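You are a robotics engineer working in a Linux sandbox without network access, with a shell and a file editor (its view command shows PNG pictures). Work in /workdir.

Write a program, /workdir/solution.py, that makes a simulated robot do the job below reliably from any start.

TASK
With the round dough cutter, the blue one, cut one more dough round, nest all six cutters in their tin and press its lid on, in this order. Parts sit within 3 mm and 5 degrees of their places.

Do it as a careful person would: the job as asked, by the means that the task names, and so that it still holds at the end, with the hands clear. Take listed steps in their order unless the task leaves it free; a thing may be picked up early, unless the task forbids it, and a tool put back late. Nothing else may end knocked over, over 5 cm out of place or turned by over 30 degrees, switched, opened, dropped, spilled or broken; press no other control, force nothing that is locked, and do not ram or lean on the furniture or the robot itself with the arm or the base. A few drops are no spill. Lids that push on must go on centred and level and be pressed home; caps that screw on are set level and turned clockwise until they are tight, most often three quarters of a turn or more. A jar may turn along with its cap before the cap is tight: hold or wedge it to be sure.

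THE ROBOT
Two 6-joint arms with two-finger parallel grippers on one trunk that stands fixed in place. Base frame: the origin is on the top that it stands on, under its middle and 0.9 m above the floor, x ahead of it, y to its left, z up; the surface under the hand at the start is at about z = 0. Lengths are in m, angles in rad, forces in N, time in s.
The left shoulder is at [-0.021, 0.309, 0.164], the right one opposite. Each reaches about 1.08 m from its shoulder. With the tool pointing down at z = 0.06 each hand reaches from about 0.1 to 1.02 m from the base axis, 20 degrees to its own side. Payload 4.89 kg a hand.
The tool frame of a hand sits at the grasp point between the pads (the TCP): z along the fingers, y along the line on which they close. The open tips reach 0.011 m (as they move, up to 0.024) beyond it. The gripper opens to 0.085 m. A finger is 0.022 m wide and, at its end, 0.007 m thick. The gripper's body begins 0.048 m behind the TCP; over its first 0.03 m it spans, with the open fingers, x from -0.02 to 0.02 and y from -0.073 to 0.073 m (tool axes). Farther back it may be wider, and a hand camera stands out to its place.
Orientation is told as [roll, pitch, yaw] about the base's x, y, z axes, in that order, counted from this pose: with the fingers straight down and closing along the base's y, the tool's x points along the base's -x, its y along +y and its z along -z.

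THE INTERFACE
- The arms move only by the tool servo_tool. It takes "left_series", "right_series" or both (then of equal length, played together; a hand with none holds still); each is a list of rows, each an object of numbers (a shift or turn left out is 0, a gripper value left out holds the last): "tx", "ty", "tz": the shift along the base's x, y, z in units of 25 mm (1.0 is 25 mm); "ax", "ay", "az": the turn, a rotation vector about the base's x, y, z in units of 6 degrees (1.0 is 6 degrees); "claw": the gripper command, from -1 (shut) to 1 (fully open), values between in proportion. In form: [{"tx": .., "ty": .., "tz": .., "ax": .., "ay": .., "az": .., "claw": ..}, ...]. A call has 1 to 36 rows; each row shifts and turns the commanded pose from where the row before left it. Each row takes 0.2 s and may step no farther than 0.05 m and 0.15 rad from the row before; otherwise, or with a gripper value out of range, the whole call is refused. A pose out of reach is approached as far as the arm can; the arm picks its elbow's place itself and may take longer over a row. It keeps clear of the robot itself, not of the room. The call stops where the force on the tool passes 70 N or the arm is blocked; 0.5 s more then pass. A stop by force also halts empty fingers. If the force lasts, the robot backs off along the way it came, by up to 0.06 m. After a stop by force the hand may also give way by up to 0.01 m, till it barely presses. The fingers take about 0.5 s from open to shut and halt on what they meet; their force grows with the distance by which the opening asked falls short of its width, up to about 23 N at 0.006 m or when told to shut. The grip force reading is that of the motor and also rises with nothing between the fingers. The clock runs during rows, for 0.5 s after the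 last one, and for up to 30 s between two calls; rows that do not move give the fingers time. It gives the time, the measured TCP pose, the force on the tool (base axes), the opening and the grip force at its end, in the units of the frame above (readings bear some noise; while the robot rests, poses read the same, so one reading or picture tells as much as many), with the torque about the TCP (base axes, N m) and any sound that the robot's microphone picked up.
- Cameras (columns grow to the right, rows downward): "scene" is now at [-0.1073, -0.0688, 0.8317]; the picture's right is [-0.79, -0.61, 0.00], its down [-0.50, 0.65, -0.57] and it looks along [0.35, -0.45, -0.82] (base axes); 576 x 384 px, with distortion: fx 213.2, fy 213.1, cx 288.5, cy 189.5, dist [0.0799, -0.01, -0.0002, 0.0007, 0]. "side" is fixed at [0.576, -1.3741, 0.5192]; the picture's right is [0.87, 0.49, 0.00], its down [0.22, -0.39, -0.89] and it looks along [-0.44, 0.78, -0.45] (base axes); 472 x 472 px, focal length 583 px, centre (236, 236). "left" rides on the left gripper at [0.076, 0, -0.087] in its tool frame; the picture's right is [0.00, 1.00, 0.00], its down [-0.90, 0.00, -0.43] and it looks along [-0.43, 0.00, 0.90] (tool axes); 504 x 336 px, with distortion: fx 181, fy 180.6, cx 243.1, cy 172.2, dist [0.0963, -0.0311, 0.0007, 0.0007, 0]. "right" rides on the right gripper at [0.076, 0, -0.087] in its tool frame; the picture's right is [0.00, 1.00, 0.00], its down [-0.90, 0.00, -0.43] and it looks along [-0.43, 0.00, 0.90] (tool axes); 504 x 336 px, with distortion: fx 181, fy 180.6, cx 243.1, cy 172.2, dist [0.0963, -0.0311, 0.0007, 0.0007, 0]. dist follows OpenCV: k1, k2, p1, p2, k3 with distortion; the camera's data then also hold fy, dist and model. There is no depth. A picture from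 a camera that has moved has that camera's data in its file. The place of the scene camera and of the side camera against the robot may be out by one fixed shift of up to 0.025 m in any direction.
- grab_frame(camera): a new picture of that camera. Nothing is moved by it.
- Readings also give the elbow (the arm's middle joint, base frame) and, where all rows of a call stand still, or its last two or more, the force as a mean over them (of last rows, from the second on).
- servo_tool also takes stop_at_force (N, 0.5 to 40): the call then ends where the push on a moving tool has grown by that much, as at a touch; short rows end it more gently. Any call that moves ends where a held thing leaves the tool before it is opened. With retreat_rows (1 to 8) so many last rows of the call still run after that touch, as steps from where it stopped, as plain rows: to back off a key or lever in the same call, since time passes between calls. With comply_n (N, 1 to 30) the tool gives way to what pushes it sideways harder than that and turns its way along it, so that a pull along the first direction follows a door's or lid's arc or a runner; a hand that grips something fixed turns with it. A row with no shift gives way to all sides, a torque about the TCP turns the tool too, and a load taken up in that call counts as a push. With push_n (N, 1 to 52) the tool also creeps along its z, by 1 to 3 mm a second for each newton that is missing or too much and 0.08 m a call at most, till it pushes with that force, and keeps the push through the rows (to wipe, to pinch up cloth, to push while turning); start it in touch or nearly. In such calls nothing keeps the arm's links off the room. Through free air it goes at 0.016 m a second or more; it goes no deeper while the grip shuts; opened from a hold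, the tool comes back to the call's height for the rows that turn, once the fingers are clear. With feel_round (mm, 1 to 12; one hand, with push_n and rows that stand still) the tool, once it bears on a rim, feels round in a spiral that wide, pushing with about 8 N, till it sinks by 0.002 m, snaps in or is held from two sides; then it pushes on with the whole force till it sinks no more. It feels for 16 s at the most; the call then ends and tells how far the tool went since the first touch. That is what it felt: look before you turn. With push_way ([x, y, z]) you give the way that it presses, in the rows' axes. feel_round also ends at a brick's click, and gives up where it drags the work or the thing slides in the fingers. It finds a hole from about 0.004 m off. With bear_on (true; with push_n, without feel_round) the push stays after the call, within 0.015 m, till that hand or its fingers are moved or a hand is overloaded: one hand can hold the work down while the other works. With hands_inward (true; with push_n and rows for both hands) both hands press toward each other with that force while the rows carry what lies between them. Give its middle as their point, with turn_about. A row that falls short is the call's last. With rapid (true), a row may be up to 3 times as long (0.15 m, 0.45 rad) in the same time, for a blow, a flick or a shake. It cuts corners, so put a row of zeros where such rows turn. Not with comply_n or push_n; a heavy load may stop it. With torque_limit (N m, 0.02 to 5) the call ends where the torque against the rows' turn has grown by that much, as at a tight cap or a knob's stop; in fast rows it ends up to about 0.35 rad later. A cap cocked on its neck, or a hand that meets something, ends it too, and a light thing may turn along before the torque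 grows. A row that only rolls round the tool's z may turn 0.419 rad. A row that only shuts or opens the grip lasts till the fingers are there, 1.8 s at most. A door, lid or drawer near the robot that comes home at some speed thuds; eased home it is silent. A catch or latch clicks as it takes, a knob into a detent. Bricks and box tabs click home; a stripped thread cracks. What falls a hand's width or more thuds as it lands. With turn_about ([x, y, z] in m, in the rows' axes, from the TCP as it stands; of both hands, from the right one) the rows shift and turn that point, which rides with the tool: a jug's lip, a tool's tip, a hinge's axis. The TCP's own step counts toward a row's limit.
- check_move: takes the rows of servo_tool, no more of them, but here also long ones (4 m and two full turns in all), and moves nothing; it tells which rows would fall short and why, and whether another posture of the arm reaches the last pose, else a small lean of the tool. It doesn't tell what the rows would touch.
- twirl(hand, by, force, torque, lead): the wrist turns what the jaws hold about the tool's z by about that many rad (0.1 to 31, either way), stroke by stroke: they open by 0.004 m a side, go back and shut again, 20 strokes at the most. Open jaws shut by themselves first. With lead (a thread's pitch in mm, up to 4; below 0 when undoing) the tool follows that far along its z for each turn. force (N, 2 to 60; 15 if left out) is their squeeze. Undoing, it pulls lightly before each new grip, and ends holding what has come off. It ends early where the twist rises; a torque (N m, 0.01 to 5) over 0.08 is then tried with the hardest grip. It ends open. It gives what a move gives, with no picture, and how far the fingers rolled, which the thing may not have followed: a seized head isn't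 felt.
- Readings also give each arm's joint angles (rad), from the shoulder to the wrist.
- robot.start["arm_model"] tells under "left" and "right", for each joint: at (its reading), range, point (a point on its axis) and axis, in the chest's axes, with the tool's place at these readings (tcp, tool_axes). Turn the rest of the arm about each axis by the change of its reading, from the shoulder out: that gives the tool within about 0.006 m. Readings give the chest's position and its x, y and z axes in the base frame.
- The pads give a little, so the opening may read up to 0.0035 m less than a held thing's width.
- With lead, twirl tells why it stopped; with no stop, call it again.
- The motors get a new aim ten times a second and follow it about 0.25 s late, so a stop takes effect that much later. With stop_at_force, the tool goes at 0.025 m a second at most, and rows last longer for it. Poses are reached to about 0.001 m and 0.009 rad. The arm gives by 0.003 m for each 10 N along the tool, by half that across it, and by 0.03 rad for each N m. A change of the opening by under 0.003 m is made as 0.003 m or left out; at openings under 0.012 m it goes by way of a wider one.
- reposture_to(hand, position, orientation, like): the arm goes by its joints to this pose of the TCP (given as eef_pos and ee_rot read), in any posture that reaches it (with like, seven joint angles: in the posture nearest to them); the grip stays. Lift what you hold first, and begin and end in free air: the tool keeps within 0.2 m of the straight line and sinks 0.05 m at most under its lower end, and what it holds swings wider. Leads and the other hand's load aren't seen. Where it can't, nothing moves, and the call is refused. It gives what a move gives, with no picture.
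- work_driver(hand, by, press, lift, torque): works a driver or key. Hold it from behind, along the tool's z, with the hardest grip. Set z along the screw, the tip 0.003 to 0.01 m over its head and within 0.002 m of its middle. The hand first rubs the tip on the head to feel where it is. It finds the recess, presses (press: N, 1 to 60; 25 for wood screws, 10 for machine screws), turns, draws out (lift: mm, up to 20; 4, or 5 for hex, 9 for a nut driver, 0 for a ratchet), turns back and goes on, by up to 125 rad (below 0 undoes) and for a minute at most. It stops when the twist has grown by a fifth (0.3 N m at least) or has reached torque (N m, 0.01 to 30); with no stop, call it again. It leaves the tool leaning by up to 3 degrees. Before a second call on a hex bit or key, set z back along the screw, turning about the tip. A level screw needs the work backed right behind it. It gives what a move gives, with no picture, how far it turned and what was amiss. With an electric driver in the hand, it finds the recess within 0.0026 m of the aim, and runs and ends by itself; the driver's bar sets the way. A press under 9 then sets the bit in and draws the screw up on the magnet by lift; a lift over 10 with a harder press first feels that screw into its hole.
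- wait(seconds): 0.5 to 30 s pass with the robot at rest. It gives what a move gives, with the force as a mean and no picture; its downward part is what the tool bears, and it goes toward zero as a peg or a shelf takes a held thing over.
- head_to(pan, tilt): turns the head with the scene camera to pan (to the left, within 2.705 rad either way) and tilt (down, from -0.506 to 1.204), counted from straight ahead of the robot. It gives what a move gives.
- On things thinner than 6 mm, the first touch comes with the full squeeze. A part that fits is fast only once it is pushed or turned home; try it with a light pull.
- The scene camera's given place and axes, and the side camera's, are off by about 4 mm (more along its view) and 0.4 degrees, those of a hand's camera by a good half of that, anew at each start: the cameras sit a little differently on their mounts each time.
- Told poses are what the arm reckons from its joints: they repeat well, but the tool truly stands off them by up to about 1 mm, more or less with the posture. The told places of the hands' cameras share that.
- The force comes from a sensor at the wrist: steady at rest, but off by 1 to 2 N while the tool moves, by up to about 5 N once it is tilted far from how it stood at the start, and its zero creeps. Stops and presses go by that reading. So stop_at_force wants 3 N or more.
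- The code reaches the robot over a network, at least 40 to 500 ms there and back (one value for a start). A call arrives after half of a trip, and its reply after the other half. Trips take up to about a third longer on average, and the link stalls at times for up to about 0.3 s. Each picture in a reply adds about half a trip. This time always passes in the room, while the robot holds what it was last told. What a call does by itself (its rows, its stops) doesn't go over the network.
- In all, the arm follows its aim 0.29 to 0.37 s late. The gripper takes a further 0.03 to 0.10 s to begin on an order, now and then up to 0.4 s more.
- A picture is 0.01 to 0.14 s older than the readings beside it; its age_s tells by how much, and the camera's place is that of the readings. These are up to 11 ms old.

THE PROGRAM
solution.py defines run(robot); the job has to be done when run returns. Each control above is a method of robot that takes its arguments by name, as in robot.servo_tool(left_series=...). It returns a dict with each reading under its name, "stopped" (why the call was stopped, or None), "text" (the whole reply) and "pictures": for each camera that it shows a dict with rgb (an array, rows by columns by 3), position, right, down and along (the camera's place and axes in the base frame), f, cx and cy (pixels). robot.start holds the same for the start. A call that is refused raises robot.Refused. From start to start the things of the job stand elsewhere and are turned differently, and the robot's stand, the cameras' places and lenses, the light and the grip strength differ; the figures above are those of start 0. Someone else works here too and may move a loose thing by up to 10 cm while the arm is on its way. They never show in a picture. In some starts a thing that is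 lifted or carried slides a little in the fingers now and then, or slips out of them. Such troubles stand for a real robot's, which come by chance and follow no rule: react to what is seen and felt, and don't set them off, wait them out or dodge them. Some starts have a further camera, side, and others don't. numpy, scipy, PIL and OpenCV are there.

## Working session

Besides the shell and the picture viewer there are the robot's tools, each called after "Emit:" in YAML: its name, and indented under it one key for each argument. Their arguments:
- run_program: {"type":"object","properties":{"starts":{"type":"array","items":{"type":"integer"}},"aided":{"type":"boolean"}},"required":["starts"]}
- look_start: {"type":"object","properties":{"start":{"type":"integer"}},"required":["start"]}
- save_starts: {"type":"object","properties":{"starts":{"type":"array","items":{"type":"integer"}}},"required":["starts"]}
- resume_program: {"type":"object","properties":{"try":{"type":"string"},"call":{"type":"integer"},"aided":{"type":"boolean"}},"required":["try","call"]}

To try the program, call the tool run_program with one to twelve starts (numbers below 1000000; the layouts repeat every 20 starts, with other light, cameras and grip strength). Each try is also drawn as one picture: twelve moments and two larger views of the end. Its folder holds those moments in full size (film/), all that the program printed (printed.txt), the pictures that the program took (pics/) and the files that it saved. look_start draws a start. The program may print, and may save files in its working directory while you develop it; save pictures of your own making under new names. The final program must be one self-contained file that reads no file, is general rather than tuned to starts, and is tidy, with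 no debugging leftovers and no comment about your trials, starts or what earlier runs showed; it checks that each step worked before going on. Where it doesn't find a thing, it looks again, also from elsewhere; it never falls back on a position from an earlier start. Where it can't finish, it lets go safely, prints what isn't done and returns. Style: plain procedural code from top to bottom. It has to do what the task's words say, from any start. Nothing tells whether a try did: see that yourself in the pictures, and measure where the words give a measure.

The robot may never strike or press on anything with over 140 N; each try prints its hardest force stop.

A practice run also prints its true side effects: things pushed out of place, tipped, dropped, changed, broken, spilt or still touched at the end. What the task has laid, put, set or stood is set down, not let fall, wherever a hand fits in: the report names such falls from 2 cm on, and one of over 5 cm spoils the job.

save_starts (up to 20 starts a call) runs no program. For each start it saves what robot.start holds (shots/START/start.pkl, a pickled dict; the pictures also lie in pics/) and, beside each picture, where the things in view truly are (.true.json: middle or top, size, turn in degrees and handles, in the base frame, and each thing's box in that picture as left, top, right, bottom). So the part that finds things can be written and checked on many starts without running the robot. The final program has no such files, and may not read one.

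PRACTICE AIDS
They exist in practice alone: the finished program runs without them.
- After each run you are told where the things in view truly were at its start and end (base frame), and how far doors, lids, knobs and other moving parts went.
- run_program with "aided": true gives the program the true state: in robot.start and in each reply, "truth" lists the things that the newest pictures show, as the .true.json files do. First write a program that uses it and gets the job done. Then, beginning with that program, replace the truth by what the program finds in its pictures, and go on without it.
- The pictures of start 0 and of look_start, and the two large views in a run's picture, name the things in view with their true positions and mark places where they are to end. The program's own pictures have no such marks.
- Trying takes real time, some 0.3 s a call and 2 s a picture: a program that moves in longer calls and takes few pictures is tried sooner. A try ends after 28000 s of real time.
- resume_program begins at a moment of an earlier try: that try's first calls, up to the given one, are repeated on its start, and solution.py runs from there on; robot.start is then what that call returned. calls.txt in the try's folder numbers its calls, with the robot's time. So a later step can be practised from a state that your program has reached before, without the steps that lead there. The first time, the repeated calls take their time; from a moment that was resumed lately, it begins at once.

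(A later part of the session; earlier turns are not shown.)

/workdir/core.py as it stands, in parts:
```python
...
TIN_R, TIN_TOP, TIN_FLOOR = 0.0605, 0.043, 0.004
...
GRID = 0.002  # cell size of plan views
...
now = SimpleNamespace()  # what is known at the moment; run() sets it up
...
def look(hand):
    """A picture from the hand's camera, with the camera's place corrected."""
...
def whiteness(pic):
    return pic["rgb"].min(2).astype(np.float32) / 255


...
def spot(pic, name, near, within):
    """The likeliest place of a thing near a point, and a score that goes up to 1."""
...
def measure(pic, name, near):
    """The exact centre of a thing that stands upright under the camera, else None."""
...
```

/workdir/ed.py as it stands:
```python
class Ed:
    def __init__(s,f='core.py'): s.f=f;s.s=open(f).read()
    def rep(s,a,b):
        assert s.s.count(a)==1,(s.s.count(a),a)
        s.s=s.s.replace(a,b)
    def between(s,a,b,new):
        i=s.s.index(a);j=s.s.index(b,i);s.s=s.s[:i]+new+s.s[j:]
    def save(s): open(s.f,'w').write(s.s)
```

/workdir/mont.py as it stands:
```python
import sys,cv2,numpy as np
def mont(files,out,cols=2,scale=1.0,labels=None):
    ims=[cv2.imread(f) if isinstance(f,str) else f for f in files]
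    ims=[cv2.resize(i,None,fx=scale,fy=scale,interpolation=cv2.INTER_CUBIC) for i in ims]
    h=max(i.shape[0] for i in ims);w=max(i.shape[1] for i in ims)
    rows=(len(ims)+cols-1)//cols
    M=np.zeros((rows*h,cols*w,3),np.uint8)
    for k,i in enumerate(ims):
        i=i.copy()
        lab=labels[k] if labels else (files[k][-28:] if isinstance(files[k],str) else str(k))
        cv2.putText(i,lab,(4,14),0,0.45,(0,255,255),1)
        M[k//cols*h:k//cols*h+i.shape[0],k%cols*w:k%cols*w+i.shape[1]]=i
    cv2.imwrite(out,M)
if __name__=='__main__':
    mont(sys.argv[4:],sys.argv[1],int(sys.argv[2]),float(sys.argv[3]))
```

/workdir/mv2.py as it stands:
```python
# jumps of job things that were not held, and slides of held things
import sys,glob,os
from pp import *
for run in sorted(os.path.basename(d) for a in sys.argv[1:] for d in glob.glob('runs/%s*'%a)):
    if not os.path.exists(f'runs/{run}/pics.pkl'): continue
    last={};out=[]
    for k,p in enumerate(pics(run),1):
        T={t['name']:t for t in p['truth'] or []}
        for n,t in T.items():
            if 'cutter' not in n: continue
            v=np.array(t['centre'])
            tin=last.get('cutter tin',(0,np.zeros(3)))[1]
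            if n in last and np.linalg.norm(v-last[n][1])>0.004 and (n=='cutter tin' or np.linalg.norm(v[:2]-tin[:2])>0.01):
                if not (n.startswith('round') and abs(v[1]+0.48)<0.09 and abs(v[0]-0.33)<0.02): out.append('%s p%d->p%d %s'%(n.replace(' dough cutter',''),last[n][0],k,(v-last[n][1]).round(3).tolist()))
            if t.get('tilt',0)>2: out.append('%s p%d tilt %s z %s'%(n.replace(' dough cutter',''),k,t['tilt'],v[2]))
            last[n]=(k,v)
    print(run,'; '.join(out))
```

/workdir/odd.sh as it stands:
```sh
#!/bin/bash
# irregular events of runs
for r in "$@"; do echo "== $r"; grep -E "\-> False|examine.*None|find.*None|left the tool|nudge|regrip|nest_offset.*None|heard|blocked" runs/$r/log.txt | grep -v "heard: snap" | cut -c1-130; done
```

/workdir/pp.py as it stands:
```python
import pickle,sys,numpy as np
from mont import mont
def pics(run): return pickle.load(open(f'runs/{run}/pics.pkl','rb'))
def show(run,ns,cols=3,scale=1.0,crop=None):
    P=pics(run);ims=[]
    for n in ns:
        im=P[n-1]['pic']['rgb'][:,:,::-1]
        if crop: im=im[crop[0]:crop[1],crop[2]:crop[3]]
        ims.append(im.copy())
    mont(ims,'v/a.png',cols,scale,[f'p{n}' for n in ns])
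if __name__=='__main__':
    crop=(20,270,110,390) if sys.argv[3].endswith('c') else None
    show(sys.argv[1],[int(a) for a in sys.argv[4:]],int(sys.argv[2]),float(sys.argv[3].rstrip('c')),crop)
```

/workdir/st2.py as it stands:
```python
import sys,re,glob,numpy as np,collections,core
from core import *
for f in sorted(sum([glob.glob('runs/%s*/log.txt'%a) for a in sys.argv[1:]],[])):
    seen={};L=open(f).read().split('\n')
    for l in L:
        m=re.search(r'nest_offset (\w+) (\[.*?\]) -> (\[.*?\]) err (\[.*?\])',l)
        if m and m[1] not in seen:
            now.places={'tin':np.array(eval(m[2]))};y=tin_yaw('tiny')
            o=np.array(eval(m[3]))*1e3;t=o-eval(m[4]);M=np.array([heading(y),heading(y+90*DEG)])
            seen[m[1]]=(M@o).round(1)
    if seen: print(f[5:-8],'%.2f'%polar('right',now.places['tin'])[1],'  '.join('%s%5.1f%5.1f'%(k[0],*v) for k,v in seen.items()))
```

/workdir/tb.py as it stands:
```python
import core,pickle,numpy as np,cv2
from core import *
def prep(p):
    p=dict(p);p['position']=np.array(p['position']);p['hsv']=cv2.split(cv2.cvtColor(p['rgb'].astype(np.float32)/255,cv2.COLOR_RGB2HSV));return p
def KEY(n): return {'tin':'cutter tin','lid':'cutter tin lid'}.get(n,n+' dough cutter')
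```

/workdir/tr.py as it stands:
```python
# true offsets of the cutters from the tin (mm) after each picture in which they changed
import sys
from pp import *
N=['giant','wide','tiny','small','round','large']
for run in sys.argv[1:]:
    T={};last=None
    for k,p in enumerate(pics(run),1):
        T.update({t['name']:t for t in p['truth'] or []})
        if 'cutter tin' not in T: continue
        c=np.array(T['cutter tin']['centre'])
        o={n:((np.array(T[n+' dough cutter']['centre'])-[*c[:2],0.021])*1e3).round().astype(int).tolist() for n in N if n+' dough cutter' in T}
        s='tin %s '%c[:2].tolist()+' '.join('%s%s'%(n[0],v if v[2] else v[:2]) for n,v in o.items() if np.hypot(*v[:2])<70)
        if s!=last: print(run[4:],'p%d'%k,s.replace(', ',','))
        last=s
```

```bash
cd /workdir && ./odd.sh 024_start25 024_start112; python3 mv2.py 023 024 | cut -c1-200;  python3 st2.py 024; python3 tr.py 024_start112 | cut -c1-110 | tail -16
```

```text
== 024_start25
== 024_start112
[132 c69 p19] examine right tin [0.1846, -0.6266] -> None 
[214 c119 p33] regrip tiny [0.0013, -0.001] -> None 
[272 c163 p47] examine right tin [0.1848, -0.6268] -> None 
023_start103 
023_start112 
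023_start113 
023_start114 
023_start115 round p4->p5 [0.049, 0.295, 0.007]
023_start116 
023_start117 
023_start118 round p4->p5 [0.112, 0.065, 0.007]
023_start119 
023_start25 
024_start112 
024_start25 
024_start112 0.24 g  0.0  0.0  w  0.6  1.3  t  1.5  0.6  s  0.8  0.2  r  0.2 -0.3  l -0.1 -0.0
024_start25 0.28 g -1.3 -0.7  w -0.8 -0.0  t -1.5  0.3  s  0.4 -0.3  r  0.4 -0.7  l  0.8 -0.7
start112 p1 tin [0.184,-0.627] 
start112 p15 tin [0.184,-0.627] g[0,0,56]
start112 p16 tin [0.184,-0.627] g[0,0]
start112 p26 tin [0.184,-0.627] g[0,0] w[1,0,56]
start112 p27 tin [0.184,-0.627] g[0,0] w[1,1]
start112 p31 tin [0.184,-0.627] g[0,0] w[1,1] t[2,-1,56]
start112 p32 tin [0.184,-0.627] g[0,0] w[1,1] t[1,0]
start112 p38 tin [0.184,-0.627] g[0,0] w[1,1] t[1,0] s[1,0,59]
start112 p39 tin [0.184,-0.627] g[0,0] w[1,1] t[1,0] s[0,0]
start112 p43 tin [0.184,-0.627] g[0,0] w[1,1] t[1,0] s[0,0] r[0,1,56]
start112 p44 tin [0.184,-0.627] g[0,0] w[1,1] t[1,0] s[0,0] r[0,0]
start112 p57 tin [0.184,-0.627] g[0,0] w[1,1] t[1,0] s[0,0] r[0,0] l[0,0,55]
start112 p58 tin [0.184,-0.627] g[0,0] w[1,1] t[1,0] s[0,0] r[0,0] l[0,1]
```

```bash
cd /workdir && grep -E "c6[0-9] " runs/024_start112/log.txt | grep -E "measure|spot|fit_c" | sed -n '1,18p' | cut -c1-150; python3 pp.py 024_start112 3 1.4c 16 17 18
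```

```text
[127 c63 p16] spot tin [0.1846, -0.6266] 0.1300 -> ([0.1786, -0.6306],0.7765) 
[129 c65 p17] spot tin [0.1786, -0.6306] 0.1300 -> ([0.1886, -0.6326],0.7682) 
[131 c67 p18] spot tin [0.1886, -0.6326] 0.1300 -> ([0.1786, -0.6306],0.7725) 
[132 c69 p19] spot tin [0.1786, -0.6306] 0.1300 -> ([0.1906, -0.6246],0.7768) 
```

View /workdir/v/a.png

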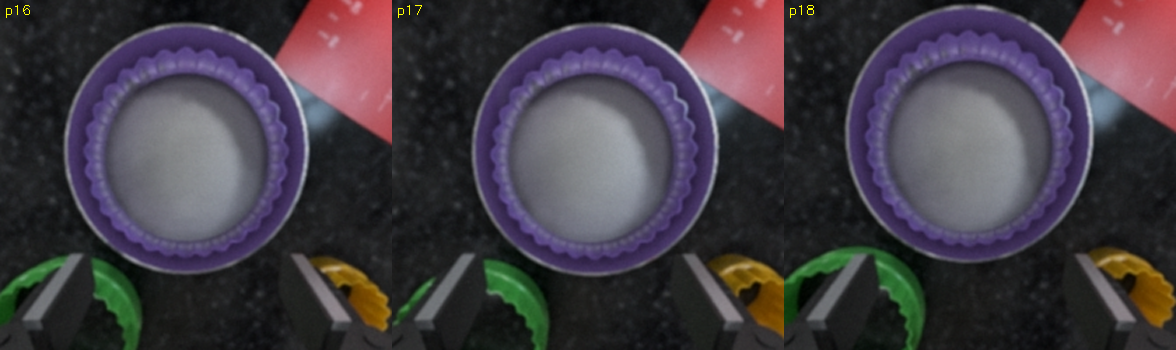

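```bash
cd /workdir && cat > et.py <<'E'
import sys,glob,os
from tb import *
from pp import pics
D=[]
for run in [os.path.basename(os.path.dirname(f)) for a in sys.argv[1:] for f in sorted(glob.glob('runs/%s*/pics.pkl'%a))]:
    for k,p in enumerate(pics(run),1):
        T={t['name']:t for t in p['truth'] or []};t=T.get('cutter tin')
        if not t or p['cam']!='right' or p['last']['right_width']<0.084 or (k%3 and p['pic']['position'][2]<0.25): continue
        pic=prep(p['pic']);c=np.array(t['centre'][:2]);d=np.linalg.norm(pic['position'][:2]-c);high=pic['position'][2]>0.25
        if d>(0.28 if high else 0.11): continue
        pic['position']=pic['position']+Rot.from_euler('xyz',p['last'][p['cam']+'_ee_rot']).apply(p['shift'])
        f,s=spot(pic,'tin',pic['position'][:2],0.3 if high else 0.13)
        D.append((high,round(np.linalg.norm(f-c)*1e3,1),round(s,2),run[9:],k,round(d,2)))
for h in (0,1):
    L=[d[1:] for d in D if d[0]==h];print(h,len(L),'worst err',[tuple(map(str,l)) for l in sorted(L,reverse=True)[:5]],'\n  low score',[tuple(map(str,l)) for l in sorted(L,key=lambda l:l[1])[:5]])
E
python3 et.py 021 022 023 024 | tr -d "'"
python3 - <<'E'
from ed import Ed
e=Ed()
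e.rep('''    white = whiteness(pic)
    plan = np.log(''','''    white = cv2.dilate(whiteness(pic), np.ones((3, 3)))
    plan = np.log(''')
e.rep("shift = np.round(u * TIN_R / GRID)","shift = np.round(u * (TIN_R + 0.001) / GRID)")
e.between('''        if distance < 0.007:
            first''','''    return None


def beside''','''        centre = measure(now.picture, name, found) if distance < 0.015 else None
        if centre is not None and np.linalg.norm(centre - near) < 0.007:
            again = measure(look(hand), name, centre)
            if again is not None and np.linalg.norm(again - centre) < 0.001:
                return (centre + again) / 2
        near = found if centre is None else centre
''')
e.save()
E
python3 et.py 021 022 023 024 | tr -d "'"; python3 ev.py tin 022_start101 024_start112 021_start102 022_start109 | cut -c1-260
```

```text
0 84 worst err [(8.5, 0.75, 112, 27, 0.0), (8.1, 0.69, 112, 45, 0.01), (7.8, 0.68, 112, 51, 0.01), (7.2, 0.78, 112, 21, 0.0), (7.2, 0.74, 100, 36, 0.0)] 
  low score [(1.5, 0.68, 111, 36, 0.0), (7.8, 0.68, 112, 51, 0.01), (8.1, 0.69, 112, 45, 0.01), (6.6, 0.69, 112, 54, 0.01), (0.4, 0.72, 100, 42, 0.0)]
1 37 worst err [(8.2, 0.7, 112, 49, 0.12), (5.1, 0.93, 112, 6, 0.15), (4.5, 0.99, 110, 6, 0.1), (4.4, 0.93, 112, 6, 0.15), (4.3, 0.95, 107, 7, 0.18)] 
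  low score [(0.2, 0.67, 112, 48, 0.12), (8.2, 0.7, 112, 49, 0.12), (2.4, 0.76, 103, 7, 0.18), (3.8, 0.78, 115, 10, 0.23), (1.8, 0.79, 114, 7, 0.17)]
0 84 worst err [(2.9, 0.71, 112, 45, 0.01), (2.3, 0.99, 106, 21, 0.0), (2.3, 0.97, 111, 12, 0.0), (2.3, 0.96, 106, 36, 0.0), (2.2, 0.84, 108, 27, 0.11)] 
  low score [(2.9, 0.71, 112, 45, 0.01), (1.6, 0.75, 112, 51, 0.01), (1.7, 0.75, 112, 54, 0.01), (1.6, 0.81, 116, 12, 0.0), (1.4, 0.81, 112, 18, 0.01)]
1 37 worst err [(7.8, 0.86, 112, 20, 0.12), (4.5, 0.94, 110, 6, 0.1), (4.3, 0.92, 107, 7, 0.18), (3.8, 0.83, 110, 7, 0.17), (3.8, 0.75, 115, 10, 0.23)] 
  low score [(0.5, 0.58, 112, 49, 0.12), (2.0, 0.59, 112, 48, 0.12), (2.4, 0.73, 103, 7, 0.18), (3.8, 0.75, 115, 10, 0.23), (0.3, 0.76, 114, 7, 0.17)]
('tin', np.False_, 'false') 162 0.58/102/p17/[0.01,-0.65] 0.57/102/p18/[0.01,-0.65] 0.56/101/p15/[0.19,-0.71] 0.55/101/p14/[0.19,-0.71] 0.55/109/p17/[0.21,-0.75] 0.55/109/p18/[0.21,-0.75] 0.55/109/p15/[0.21,-0.75]
('tin', np.False_, 'true') 86 0.53/109/p30/0.12 0.54/109/p31/0.12 0.71/112/p45/0.01 0.73/112/p47/0.01 0.73/112/p46/0.01 0.73/112/p59/0.0 0.73/112/p50/0.01
('tin', np.True_, 'false') 14 0.59/102/p9/[0.02,-0.67] 0.56/101/p6/[0.03,-0.78] 0.53/109/p6/[0.03,-0.69] 0.50/112/p6/[0.03,-0.71] 0.47/102/p10/[0.02,-0.66] 0.47/112/p20/[0.19,-0.66] 0.41/102/p1/[0.54,-0.43]
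('tin', np.True_, 'true') 9 0.58/112/p49/0.12 0.59/112/p48/0.12 0.79/102/p10/0.22 0.86/112/p20/0.12 0.87/102/p9/0.19 0.89/112/p6/0.15 0.94/109/p6/0.06
```

```bash
cd /workdir && wc -l core.py && cat core.py | sed -n 1,420p
```

```text
898 core.py
"""Cut one dough round with the blue cutter, nest the six cutters in their tin, press its lid on."""
import math
from types import SimpleNamespace

import cv2
import numpy as np
from scipy.spatial.transform import Rotation as Rot

DEG = math.pi / 180

# ---------------------------------------------------------------- the robot and the things

BASE = {"left": np.array([0.06, 0.42]), "right": np.array([0.06, -0.42])}  # first joint axes
CAMERA_OFFSET = np.array([-0.076, 0, 0.087])  # from the TCP, for a hand that points down
FULLY_OPEN = 0.085

HEIGHT = 0.034  # of every cutter: a plain lower half and a narrower, fluted upper half
TIN_R, TIN_TOP, TIN_FLOOR = 0.0605, 0.043, 0.004
LID_R, LID_TOP, LID_SEAT, LID_HUE, KNOB_WIDTH = 0.0655, 0.010, 0.034, 207, 0.0275
DOUGH_TOP, MAT_TOP = 0.008, 0.001
CARRY = 0.06  # height of a carried thing's foot: over the tin's rim even if it slides in the fingers
LOW, HIGH = 0.075, 0.29  # heights of the TCP for a close look and for a survey
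GRID = 0.002  # cell size of plan views

# In the order of nesting. hold: height of the fingertips over the foot; held: opening when
# gripped; release: height of the fingertips when it is let go in the tin. The two widest are
# pinched by their wall. Only the two smallest leave room for fingers between them and the next.
CUTTERS = {
    "giant": SimpleNamespace(r=0.0555, hue=262, span=28, hold=0.022, held=0.0035, release=0.0445),
    "wide": SimpleNamespace(r=0.0475, hue=122, span=38, hold=0.021, held=0.0035, release=0.0395),
    "tiny": SimpleNamespace(r=0.0165, hue=20, span=12, hold=0.010, held=0.032, release=0.0145),
    "small": SimpleNamespace(r=0.0235, hue=44, span=13, hold=0.012, held=0.046, release=0.0165),
    "round": SimpleNamespace(r=0.0305, hue=205, span=28, hold=0.021, held=0.056, release=0.0395),
    "large": SimpleNamespace(r=0.0395, hue=336, span=15, hold=0.021, held=0.074, release=0.0395),
}

# Places from which a hand camera surveys the part of the counter that its arm reaches.
LOOKOUTS = {"left": list(np.array([(0.36, -0.27), (0.32, -0.12), (0.45, -0.15), (0.33, -0.37)])),
            "right": list(np.array([(0.17, -0.78), (0.02, -0.74), (0.3, -0.56), (0.12, -1), (0.33, -0.85), (0.33, -0.3)]))}

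now = SimpleNamespace()  # what is known at the moment; run() sets it up


class GiveUp(Exception):
    """The job cannot be finished; the message tells why."""


# ---------------------------------------------------------------- moving

def rotation(yaw, lean):
    return Rot.from_euler("ZY", [yaw, lean])


def wrap(angle):
    return (angle + math.pi) % (2 * math.pi) - math.pi


def heading(angle):
    return np.array([math.cos(angle), math.sin(angle)])


def polar(hand, point):
    """Azimuth and distance of a point from that arm's first joint."""
    x, y = np.asarray(point)[:2] - BASE[hand]
    return math.atan2(y, x), math.hypot(x, y)


def pose(hand):
    return np.array(now.reply[hand + "_eef_pos"]), Rot.from_euler("xyz", now.reply[hand + "_ee_rot"])


def width(hand):
    return now.reply[hand + "_width"]


def tip_reach(opening):
    """How far the fingertips stand beyond the TCP at this opening."""
    return math.sqrt(0.0575 ** 2 - (opening / 2 - 0.0057) ** 2) - 0.033


def tcp_for(xy, z, yaw, lean, opening):
    """The TCP that puts the point between the fingertips at xy, z."""
    return np.array([*xy, z]) + rotation(yaw, lean).apply([0, 0, tip_reach(opening)])


def lean_for(*points):
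    """Close to its own base, the right hand reaches the counter only if it leans outward."""
    nearest = min(polar("right", p)[1] for p in points)
    return float(np.clip((0.25 - nearest) * 250, 0, 25)) * DEG


def row(shift=(0, 0, 0), turn=(0, 0, 0), opening=None):
    values = [*(np.asarray(shift) / 0.025), *(np.asarray(turn) / (6 * DEG))]
    result = dict(zip(("tx", "ty", "tz", "ax", "ay", "az"), map(float, values)))
    if opening is not None:
        result["claw"] = float(np.clip(2 * opening / FULLY_OPEN - 1, -1, 1))
    return result


def play(hand, rows, **options):
    """Runs the rows and returns why they were stopped, or an empty string."""
    for first in range(0, len(rows), 36):
        now.reply = now.robot.servo_tool(**{hand + "_series": rows[first:first + 36]}, **options)
        if now.reply["stopped"]:
            return now.reply["stopped"]
    return ""


def rows_to(hand, target, yaw, lean, opening, pace):
    """Rows from the measured pose to the target, on an arc round the arm's base."""
    place, turn = pose(hand)
    yaw_now, lean_now, _ = turn.as_euler("ZYX")
    (azimuth_now, distance_now), (azimuth, distance) = polar(hand, place), polar(hand, target)
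    first = np.array([azimuth_now, distance_now, place[2], wrap(yaw_now - azimuth_now), lean_now])
    change = np.array([azimuth, distance, target[2], wrap(yaw - azimuth), lean]) - first
    length = math.hypot(change[0] * max(distance, distance_now), change[1], change[2])
    count = max(1, math.ceil(length / pace), math.ceil(math.hypot(change[0] + change[3], change[4]) / pace / 3.5))
    rows = []
    for k in range(1, count + 1):
        a, d, z, relative_yaw, tilt = first + change * k / count
        next_place, next_turn = np.array([*(BASE[hand] + d * heading(a)), z]), rotation(a + relative_yaw, tilt)
        rows.append(row(next_place - place, (next_turn * turn.inv()).as_rotvec(), opening))
        place, turn = next_place, next_turn
    return rows


def go(hand, target, yaw, lean, opening=None, pace=0.035, tolerance=0.002):
    """Moves through free air and tells whether the hand got there."""
    for _ in range(4):
        stopped = play(hand, rows_to(hand, target, yaw, lean, opening, pace))
        place, turn = pose(hand)
        miss = np.linalg.norm(place - target) + max(0, (turn * rotation(yaw, lean).inv()).magnitude() - 0.02)
        if miss < tolerance or (stopped and "left the tool" not in stopped):
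            break
    return miss < max(tolerance, 0.003)


def reaches(hand, target, yaw, lean):
    answer = now.robot.check_move(**{hand + "_series": rows_to(hand, target, yaw, lean, None, 0.1)})
    return "fall short" not in answer["text"]


def feel(hand, target, yaw, lean, force=6):
    """Moves slowly until it arrives or touches something; returns the distance that is left."""
    play(hand, rows_to(hand, target, yaw, lean, None, 0.02), stop_at_force=force)
    return float(np.linalg.norm(pose(hand)[0] - target))


def rise(hand, z):
    """Straight up to at least this height of the TCP."""
    place, turn = pose(hand)
    yaw, lean, _ = turn.as_euler("ZYX")
    return place[2] > z - 0.002 or go(hand, np.array([*place[:2], z]), yaw, lean, pace=0.02)


def grip(hand, opening):
    play(hand, [row(opening=opening), row()])


def holds(hand, held):
    return max(0.0015, held - 0.0075) < width(hand) < held + 0.006


def park(hand):
    """Out of the other arm's way. This also turns the right shoulder away from the mat."""
    azimuth = -135 * DEG if hand == "right" else -50 * DEG
    rise(hand, 0.12)
    go(hand, np.array([*(BASE[hand] + 0.45 * heading(azimuth)), 0.3]), azimuth, 0, tolerance=0.02)


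# ---------------------------------------------------------------- seeing

def look(hand):
    """A picture from the hand's camera, with the camera's place corrected."""
    pic = dict(now.robot.grab_frame(camera=hand)["pictures"][hand])
    pic["position"] = np.array(pic["position"]) + pose(hand)[1].apply(now.camera_shift[hand])
    pic["hsv"] = cv2.split(cv2.cvtColor(pic["rgb"].astype(np.float32) / 255, cv2.COLOR_RGB2HSV))
    now.picture = pic
    return pic


def project(pic, points):
    """Pixels of base-frame points; those that the lens cannot show land outside the picture."""
    p = (points - pic["position"]) @ np.array([pic["right"], pic["down"], pic["along"]]).T
    depth = np.maximum(p[..., 2], 1e-4)
    x, y = p[..., 0] / depth, p[..., 1] / depth
    k1, k2, p1, p2, k3 = pic.get("dist", np.zeros(5))
    rr = x * x + y * y
    gain = 1 + rr * (k1 + rr * (k2 + rr * k3))
    u = pic["f"] * (x * gain + 2 * p1 * x * y + p2 * (rr + 2 * x * x)) + pic["cx"]
    v = pic.get("fy", pic["f"]) * (y * gain + p1 * (rr + 2 * y * y) + 2 * p2 * x * y) + pic["cy"]
    return np.where((rr < 3)[..., None], np.stack([u, v], -1), -99).astype(np.float32)


def sample(pic, image, xy, z):
    """The image's values at an array of places on the level z."""
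    points = np.concatenate([xy, np.full(xy.shape[:-1] + (1,), z)], -1)
    return cv2.remap(image, project(pic, points), None, cv2.INTER_LINEAR)


def grid(centre, half):
    steps = np.arange(-round(half / GRID), round(half / GRID) + 1) * GRID
    return np.stack(np.meshgrid(centre[0] + steps, centre[1] + steps, indexing="ij"), -1)


def rays(count):
    return np.array([heading(2 * math.pi * k / count) for k in range(count)])


def ramp(x, low, high):
    return np.clip((x - low) / (high - low), 0, 1).astype(np.float32)


def hue_window(pic, hue, span):
    return ramp(np.abs((pic["hsv"][0] - hue + 180) % 360 - 180), span + 4, span - 4)


def hue_mask(pic, hue, span):
    _, s, v = pic["hsv"]
    return hue_window(pic, hue, span) * ramp(s, 0.2, 0.35) * ramp(s * v, 0.06, 0.12)


def colour_mask(pic, name):
    if name == "lid":
        return hue_mask(pic, LID_HUE, 20)
    mask = hue_mask(pic, CUTTERS[name].hue, CUTTERS[name].span)
    if name != "round":
        return mask
    red, _, blue = cv2.split(pic["rgb"].astype(np.float32))  # on the red mat its thin wall is only pale lilac
    blueness = (blue - red) / (blue + red + 40)
    ground = cv2.morphologyEx(blueness, cv2.MORPH_OPEN, np.ones((15, 15)))
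    return np.maximum(mask, ramp(blueness, -0.04, 0.04) * ramp(blueness - ground, 0.07, 0.16))


def whiteness(pic):
    return pic["rgb"].min(2).astype(np.float32) / 255


def band_mean(plan, inner, outer):
    """Mean of a plan view over a ring-shaped band round each of its cells."""
    r = np.linalg.norm(grid((0, 0), outer + GRID), axis=-1)
    kernel = ramp(r, inner - GRID / 2, inner + GRID / 2) * ramp(r, outer + GRID / 2, outer - GRID / 2)
    return cv2.filter2D(plan, -1, kernel / kernel.sum(), borderType=cv2.BORDER_CONSTANT)


def cutter_scores(pic, name, xy):
    """An upright cutter has its colour all round at three levels, and none beyond or within its wall.

    From straight above the wall may mirror the ground, so the top edge alone counts too."""
    mask, r = colour_mask(pic, name), CUTTERS[name].r
    levels = ((0.008, r - 0.001), (0.017, r - 0.001), (0.031, r - 0.004))
    plans = [sample(pic, mask, xy, z) for z, _ in levels]
    wall = np.mean([band_mean(plan, r - 0.001, r + 0.001) for plan, (_, r) in zip(plans, levels)], 0)
    edge = band_mean(sample(pic, cv2.dilate(mask, np.ones((3, 3))), xy, HEIGHT), r - 0.0045, r - 0.0025)
    filled = band_mean(plans[1], -GRID, 0.006) if r > 0.025 else 0
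    return np.maximum(wall, 0.55 * edge + 0.45 * wall) - band_mean(np.min(plans, 0), r + 0.005, r + 0.012) - 0.5 * filled


def lid_scores(pic, xy):
    plan = sample(pic, colour_mask(pic, "lid"), xy, LID_TOP)
    return band_mean(plan, 0.035, LID_R - 0.003) - band_mean(plan, LID_R + 0.005, LID_R + 0.012)


def tin_scores(pic, xy):
    """The tin has a bright rim all round that falls off outward, and is not blue inside."""
    white = cv2.dilate(whiteness(pic), np.ones((3, 3)))
    plan = np.log(sample(pic, white, xy, TIN_TOP) + 0.15)
    seen = cv2.erode(sample(pic, np.ones_like(white), xy, TIN_TOP), np.ones((5, 5)))
    gx, gy = cv2.Sobel(plan, -1, 0, 1, scale=0.25), cv2.Sobel(plan, -1, 1, 0, scale=0.25)
    score = np.zeros_like(plan)
    for u in rays(48):
        fall = ramp(-(gx * u[0] + gy * u[1]) - np.abs(gx * u[1] - gy * u[0]), 0.05, 0.25) * seen
        shift = np.round(u * (TIN_R + 0.001) / GRID).astype(int)
        score += np.roll(cv2.dilate(fall, np.ones((3, 3))), -shift, (0, 1)) / 48
    blue = sample(pic, colour_mask(pic, "lid"), xy, TIN_TOP)
    return cv2.blur(score, (3, 3)) - band_mean(blue, 0.02, TIN_R - 0.01)


def spot(pic, name, near, within):
    """The likeliest place of a thing near a point, and a score that goes up to 1."""
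    xy = grid(near, within + 0.08)
    if name == "tin":
        scores = tin_scores(pic, xy)
    elif name == "lid":
        scores = lid_scores(pic, xy)
    else:
        scores = cutter_scores(pic, name, xy)
    scores[np.linalg.norm(xy - near, axis=-1) > within] = -1
    best = np.unravel_index(np.argmax(scores), scores.shape)
    return xy[best], float(scores[best])


def shows(pic, name, centre, z):
    """Whether a cutter's colour is seen all round its wall at this place and level."""
    return sample(pic, colour_mask(pic, name), centre + (CUTTERS[name].r - 0.004) * rays(36)[None], z).mean() > 0.6


def fit_circle(pic, feature, centre, z, radius, spans, tolerance):
    """The level circle along which a feature falls outward: centre, radius and the share found."""
    outward, centre = rays(180), np.array(centre, float)
    basis = np.c_[outward, np.ones(len(outward))]
    for span in spans:
        r = radius + np.arange(-span - 0.001, span + 0.001, 0.0002)
        profiles = sample(pic, feature, centre + outward[:, None] * r[:, None], z)
        fall = -np.diff(cv2.GaussianBlur(profiles, (0, 0), 3, sigmaY=0.1), axis=1)[:, 4:-4]
        edge = r[4 + fall.argmax(1)] + 0.0001
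        clear = fall.max(1) > max(0.002, 0.2 * np.median(fall.max(1)))
        fit = np.array([0, 0, np.median(edge)])
        for scale in (4, 3, 2, 1.5, 1.5, 1.5):
            weight = clear * np.maximum(0, 1 - ((edge - basis @ fit) / (scale * tolerance)) ** 2)
            fit = np.linalg.lstsq(basis * weight[:, None], edge * weight, rcond=None)[0]
        share = float(np.mean(clear & (np.abs(edge - basis @ fit) < tolerance)))
        if share < 0.2:
            break
        centre, radius = centre + fit[:2], fit[2]
    return centre, radius, share


def measure(pic, name, near):
    """The exact centre of a thing that stands upright under the camera, else None."""
    if name == "tin":
        feature, z, radius, tolerance = whiteness(pic), TIN_TOP, TIN_R, 0.001
    elif name == "lid":
        feature, z, radius, tolerance = colour_mask(pic, name), LID_TOP, LID_R + 0.001, 0.001
    else:
        feature, z, radius, tolerance = colour_mask(pic, name), HEIGHT, CUTTERS[name].r * 0.955, 0.002
    fits = [fit_circle(pic, feature, start, z, radius, (0.004, 0.003, 0.003), tolerance)
            for start in (near, *(near + 0.004 * rays(6)))]
    centre, found, share = max(fits, key=lambda fit: fit[2])
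    return centre if share > 0.6 and abs(found - radius) < 0.001 + 0.07 * radius else None


def nest_offset(pic, name, tin):
    """How far a cutter that stands on the tin's floor is off the tin's middle, else None."""
    cutter, top = CUTTERS[name], HEIGHT + TIN_FLOOR
    h, s, v = pic["hsv"]
    feature = (v * (0.6 + s * np.cos((h - cutter.hue) * DEG))).astype(np.float32)
    radius, near, spans = cutter.r - 0.003, tin, (0.005, 0.004, 0.003)
    if name == "tiny" and "small" in now.nested:
        spans = (0.003, 0.003, 0.003)
    elif cutter.r < 0.035:
        near = spot(pic, name, tin, 0.045 - cutter.r)[0]
    centre, found, share = fit_circle(pic, feature, near, top, radius, spans, 0.002)
    coloured = sample(pic, hue_window(pic, cutter.hue, 48 if cutter.r > 0.03 else 25) * ramp(s, 0.1, 0.2),
                      centre + (found - 0.0015) * rays(72)[None], top).mean()
    return centre - tin if share > 0.8 and coloured > 0.6 and abs(found - radius) < 0.0015 + 0.03 * radius else None


# ---------------------------------------------------------------- finding things

def view_yaw(hand, xy):
    """The hand keeps away from the right arm's base and from what stands farther back."""
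    if hand == "left":
        return 0.0
    azimuth, distance = polar(hand, xy)
    return azimuth - 90 * DEG if distance > 0.27 else azimuth


def hover(hand, xy, z=LOW, yaw=None):
    """Puts the hand's camera straight over xy, travelling on the higher level, and takes a picture."""
    yaw, lean = view_yaw(hand, xy) if yaw is None else yaw, 15 * DEG
    over = xy - rotation(yaw, lean).apply(CAMERA_OFFSET)[:2]
    rise(hand, z)
    if pose(hand)[0][2] > z + 0.1:
        go(hand, np.array([*over, HIGH]), yaw, lean, FULLY_OPEN, tolerance=0.02)
    go(hand, np.array([*over, z]), yaw, lean, FULLY_OPEN, tolerance=0.004)
    return look(hand)


def examine(hand, name, near, yaw=None):
    """Follows a thing from where it was last seen until it stands still. Its exact centre, or None."""
    for _ in range(4):
        found, score = spot(hover(hand, near, yaw=yaw), name, near, 0.13)
        distance = np.linalg.norm(found - near)
        if score < (0.3 if distance < 0.03 else 0.6):
            break
        centre = measure(now.picture, name, found) if distance < 0.015 else None
        if centre is not None and np.linalg.norm(centre - near) < 0.007:
            again = measure(look(hand), name, centre)
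            if again is not None and np.linalg.norm(again - centre) < 0.001:
                return (centre + again) / 2
        near = found if centre is None else centre
    return None


def beside(hand, point):
    """A place from which a survey picture shows the point's thing a little from the side."""
    azimuth, distance = polar(hand, point)
    return point + (0.12 if distance < 0.42 else -0.12) * heading(azimuth)


def find(hand, name):
    """The exact centre of an upright thing: at its last place, else wherever a survey shows it."""
    last = now.places.get(name)
    centre = None if last is None else examine(hand, name, last)
    for lookout in ([] if last is None else [beside(hand, last)]) + LOOKOUTS[hand]:
        if centre is not None:
            break
        found, score = spot(hover(hand, lookout, HIGH), name, lookout, 0.3)
        if 0.45 < score < 0.78:
            found, score = spot(hover(hand, beside(hand, found), HIGH), name, found, 0.015)
        if score > 0.62:
            centre = examine(hand, name, found)
    if centre is not None:
        now.places[name] = centre
    return centre


def survey():
    """Rough places of the tin, the lid and the cutters, from high up."""
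    best = {name: 0.55 for name in ("tin", "lid", *CUTTERS) if name not in now.places}
    for lookout in LOOKOUTS["right"]:
        pic = hover("right", lookout, HIGH)
        for name in best:
            found, score = spot(pic, name, lookout, 0.3)
            if score > best[name]:
                now.places[name], best[name] = found, score
        if min(best.values()) > 0.7:
            break
```

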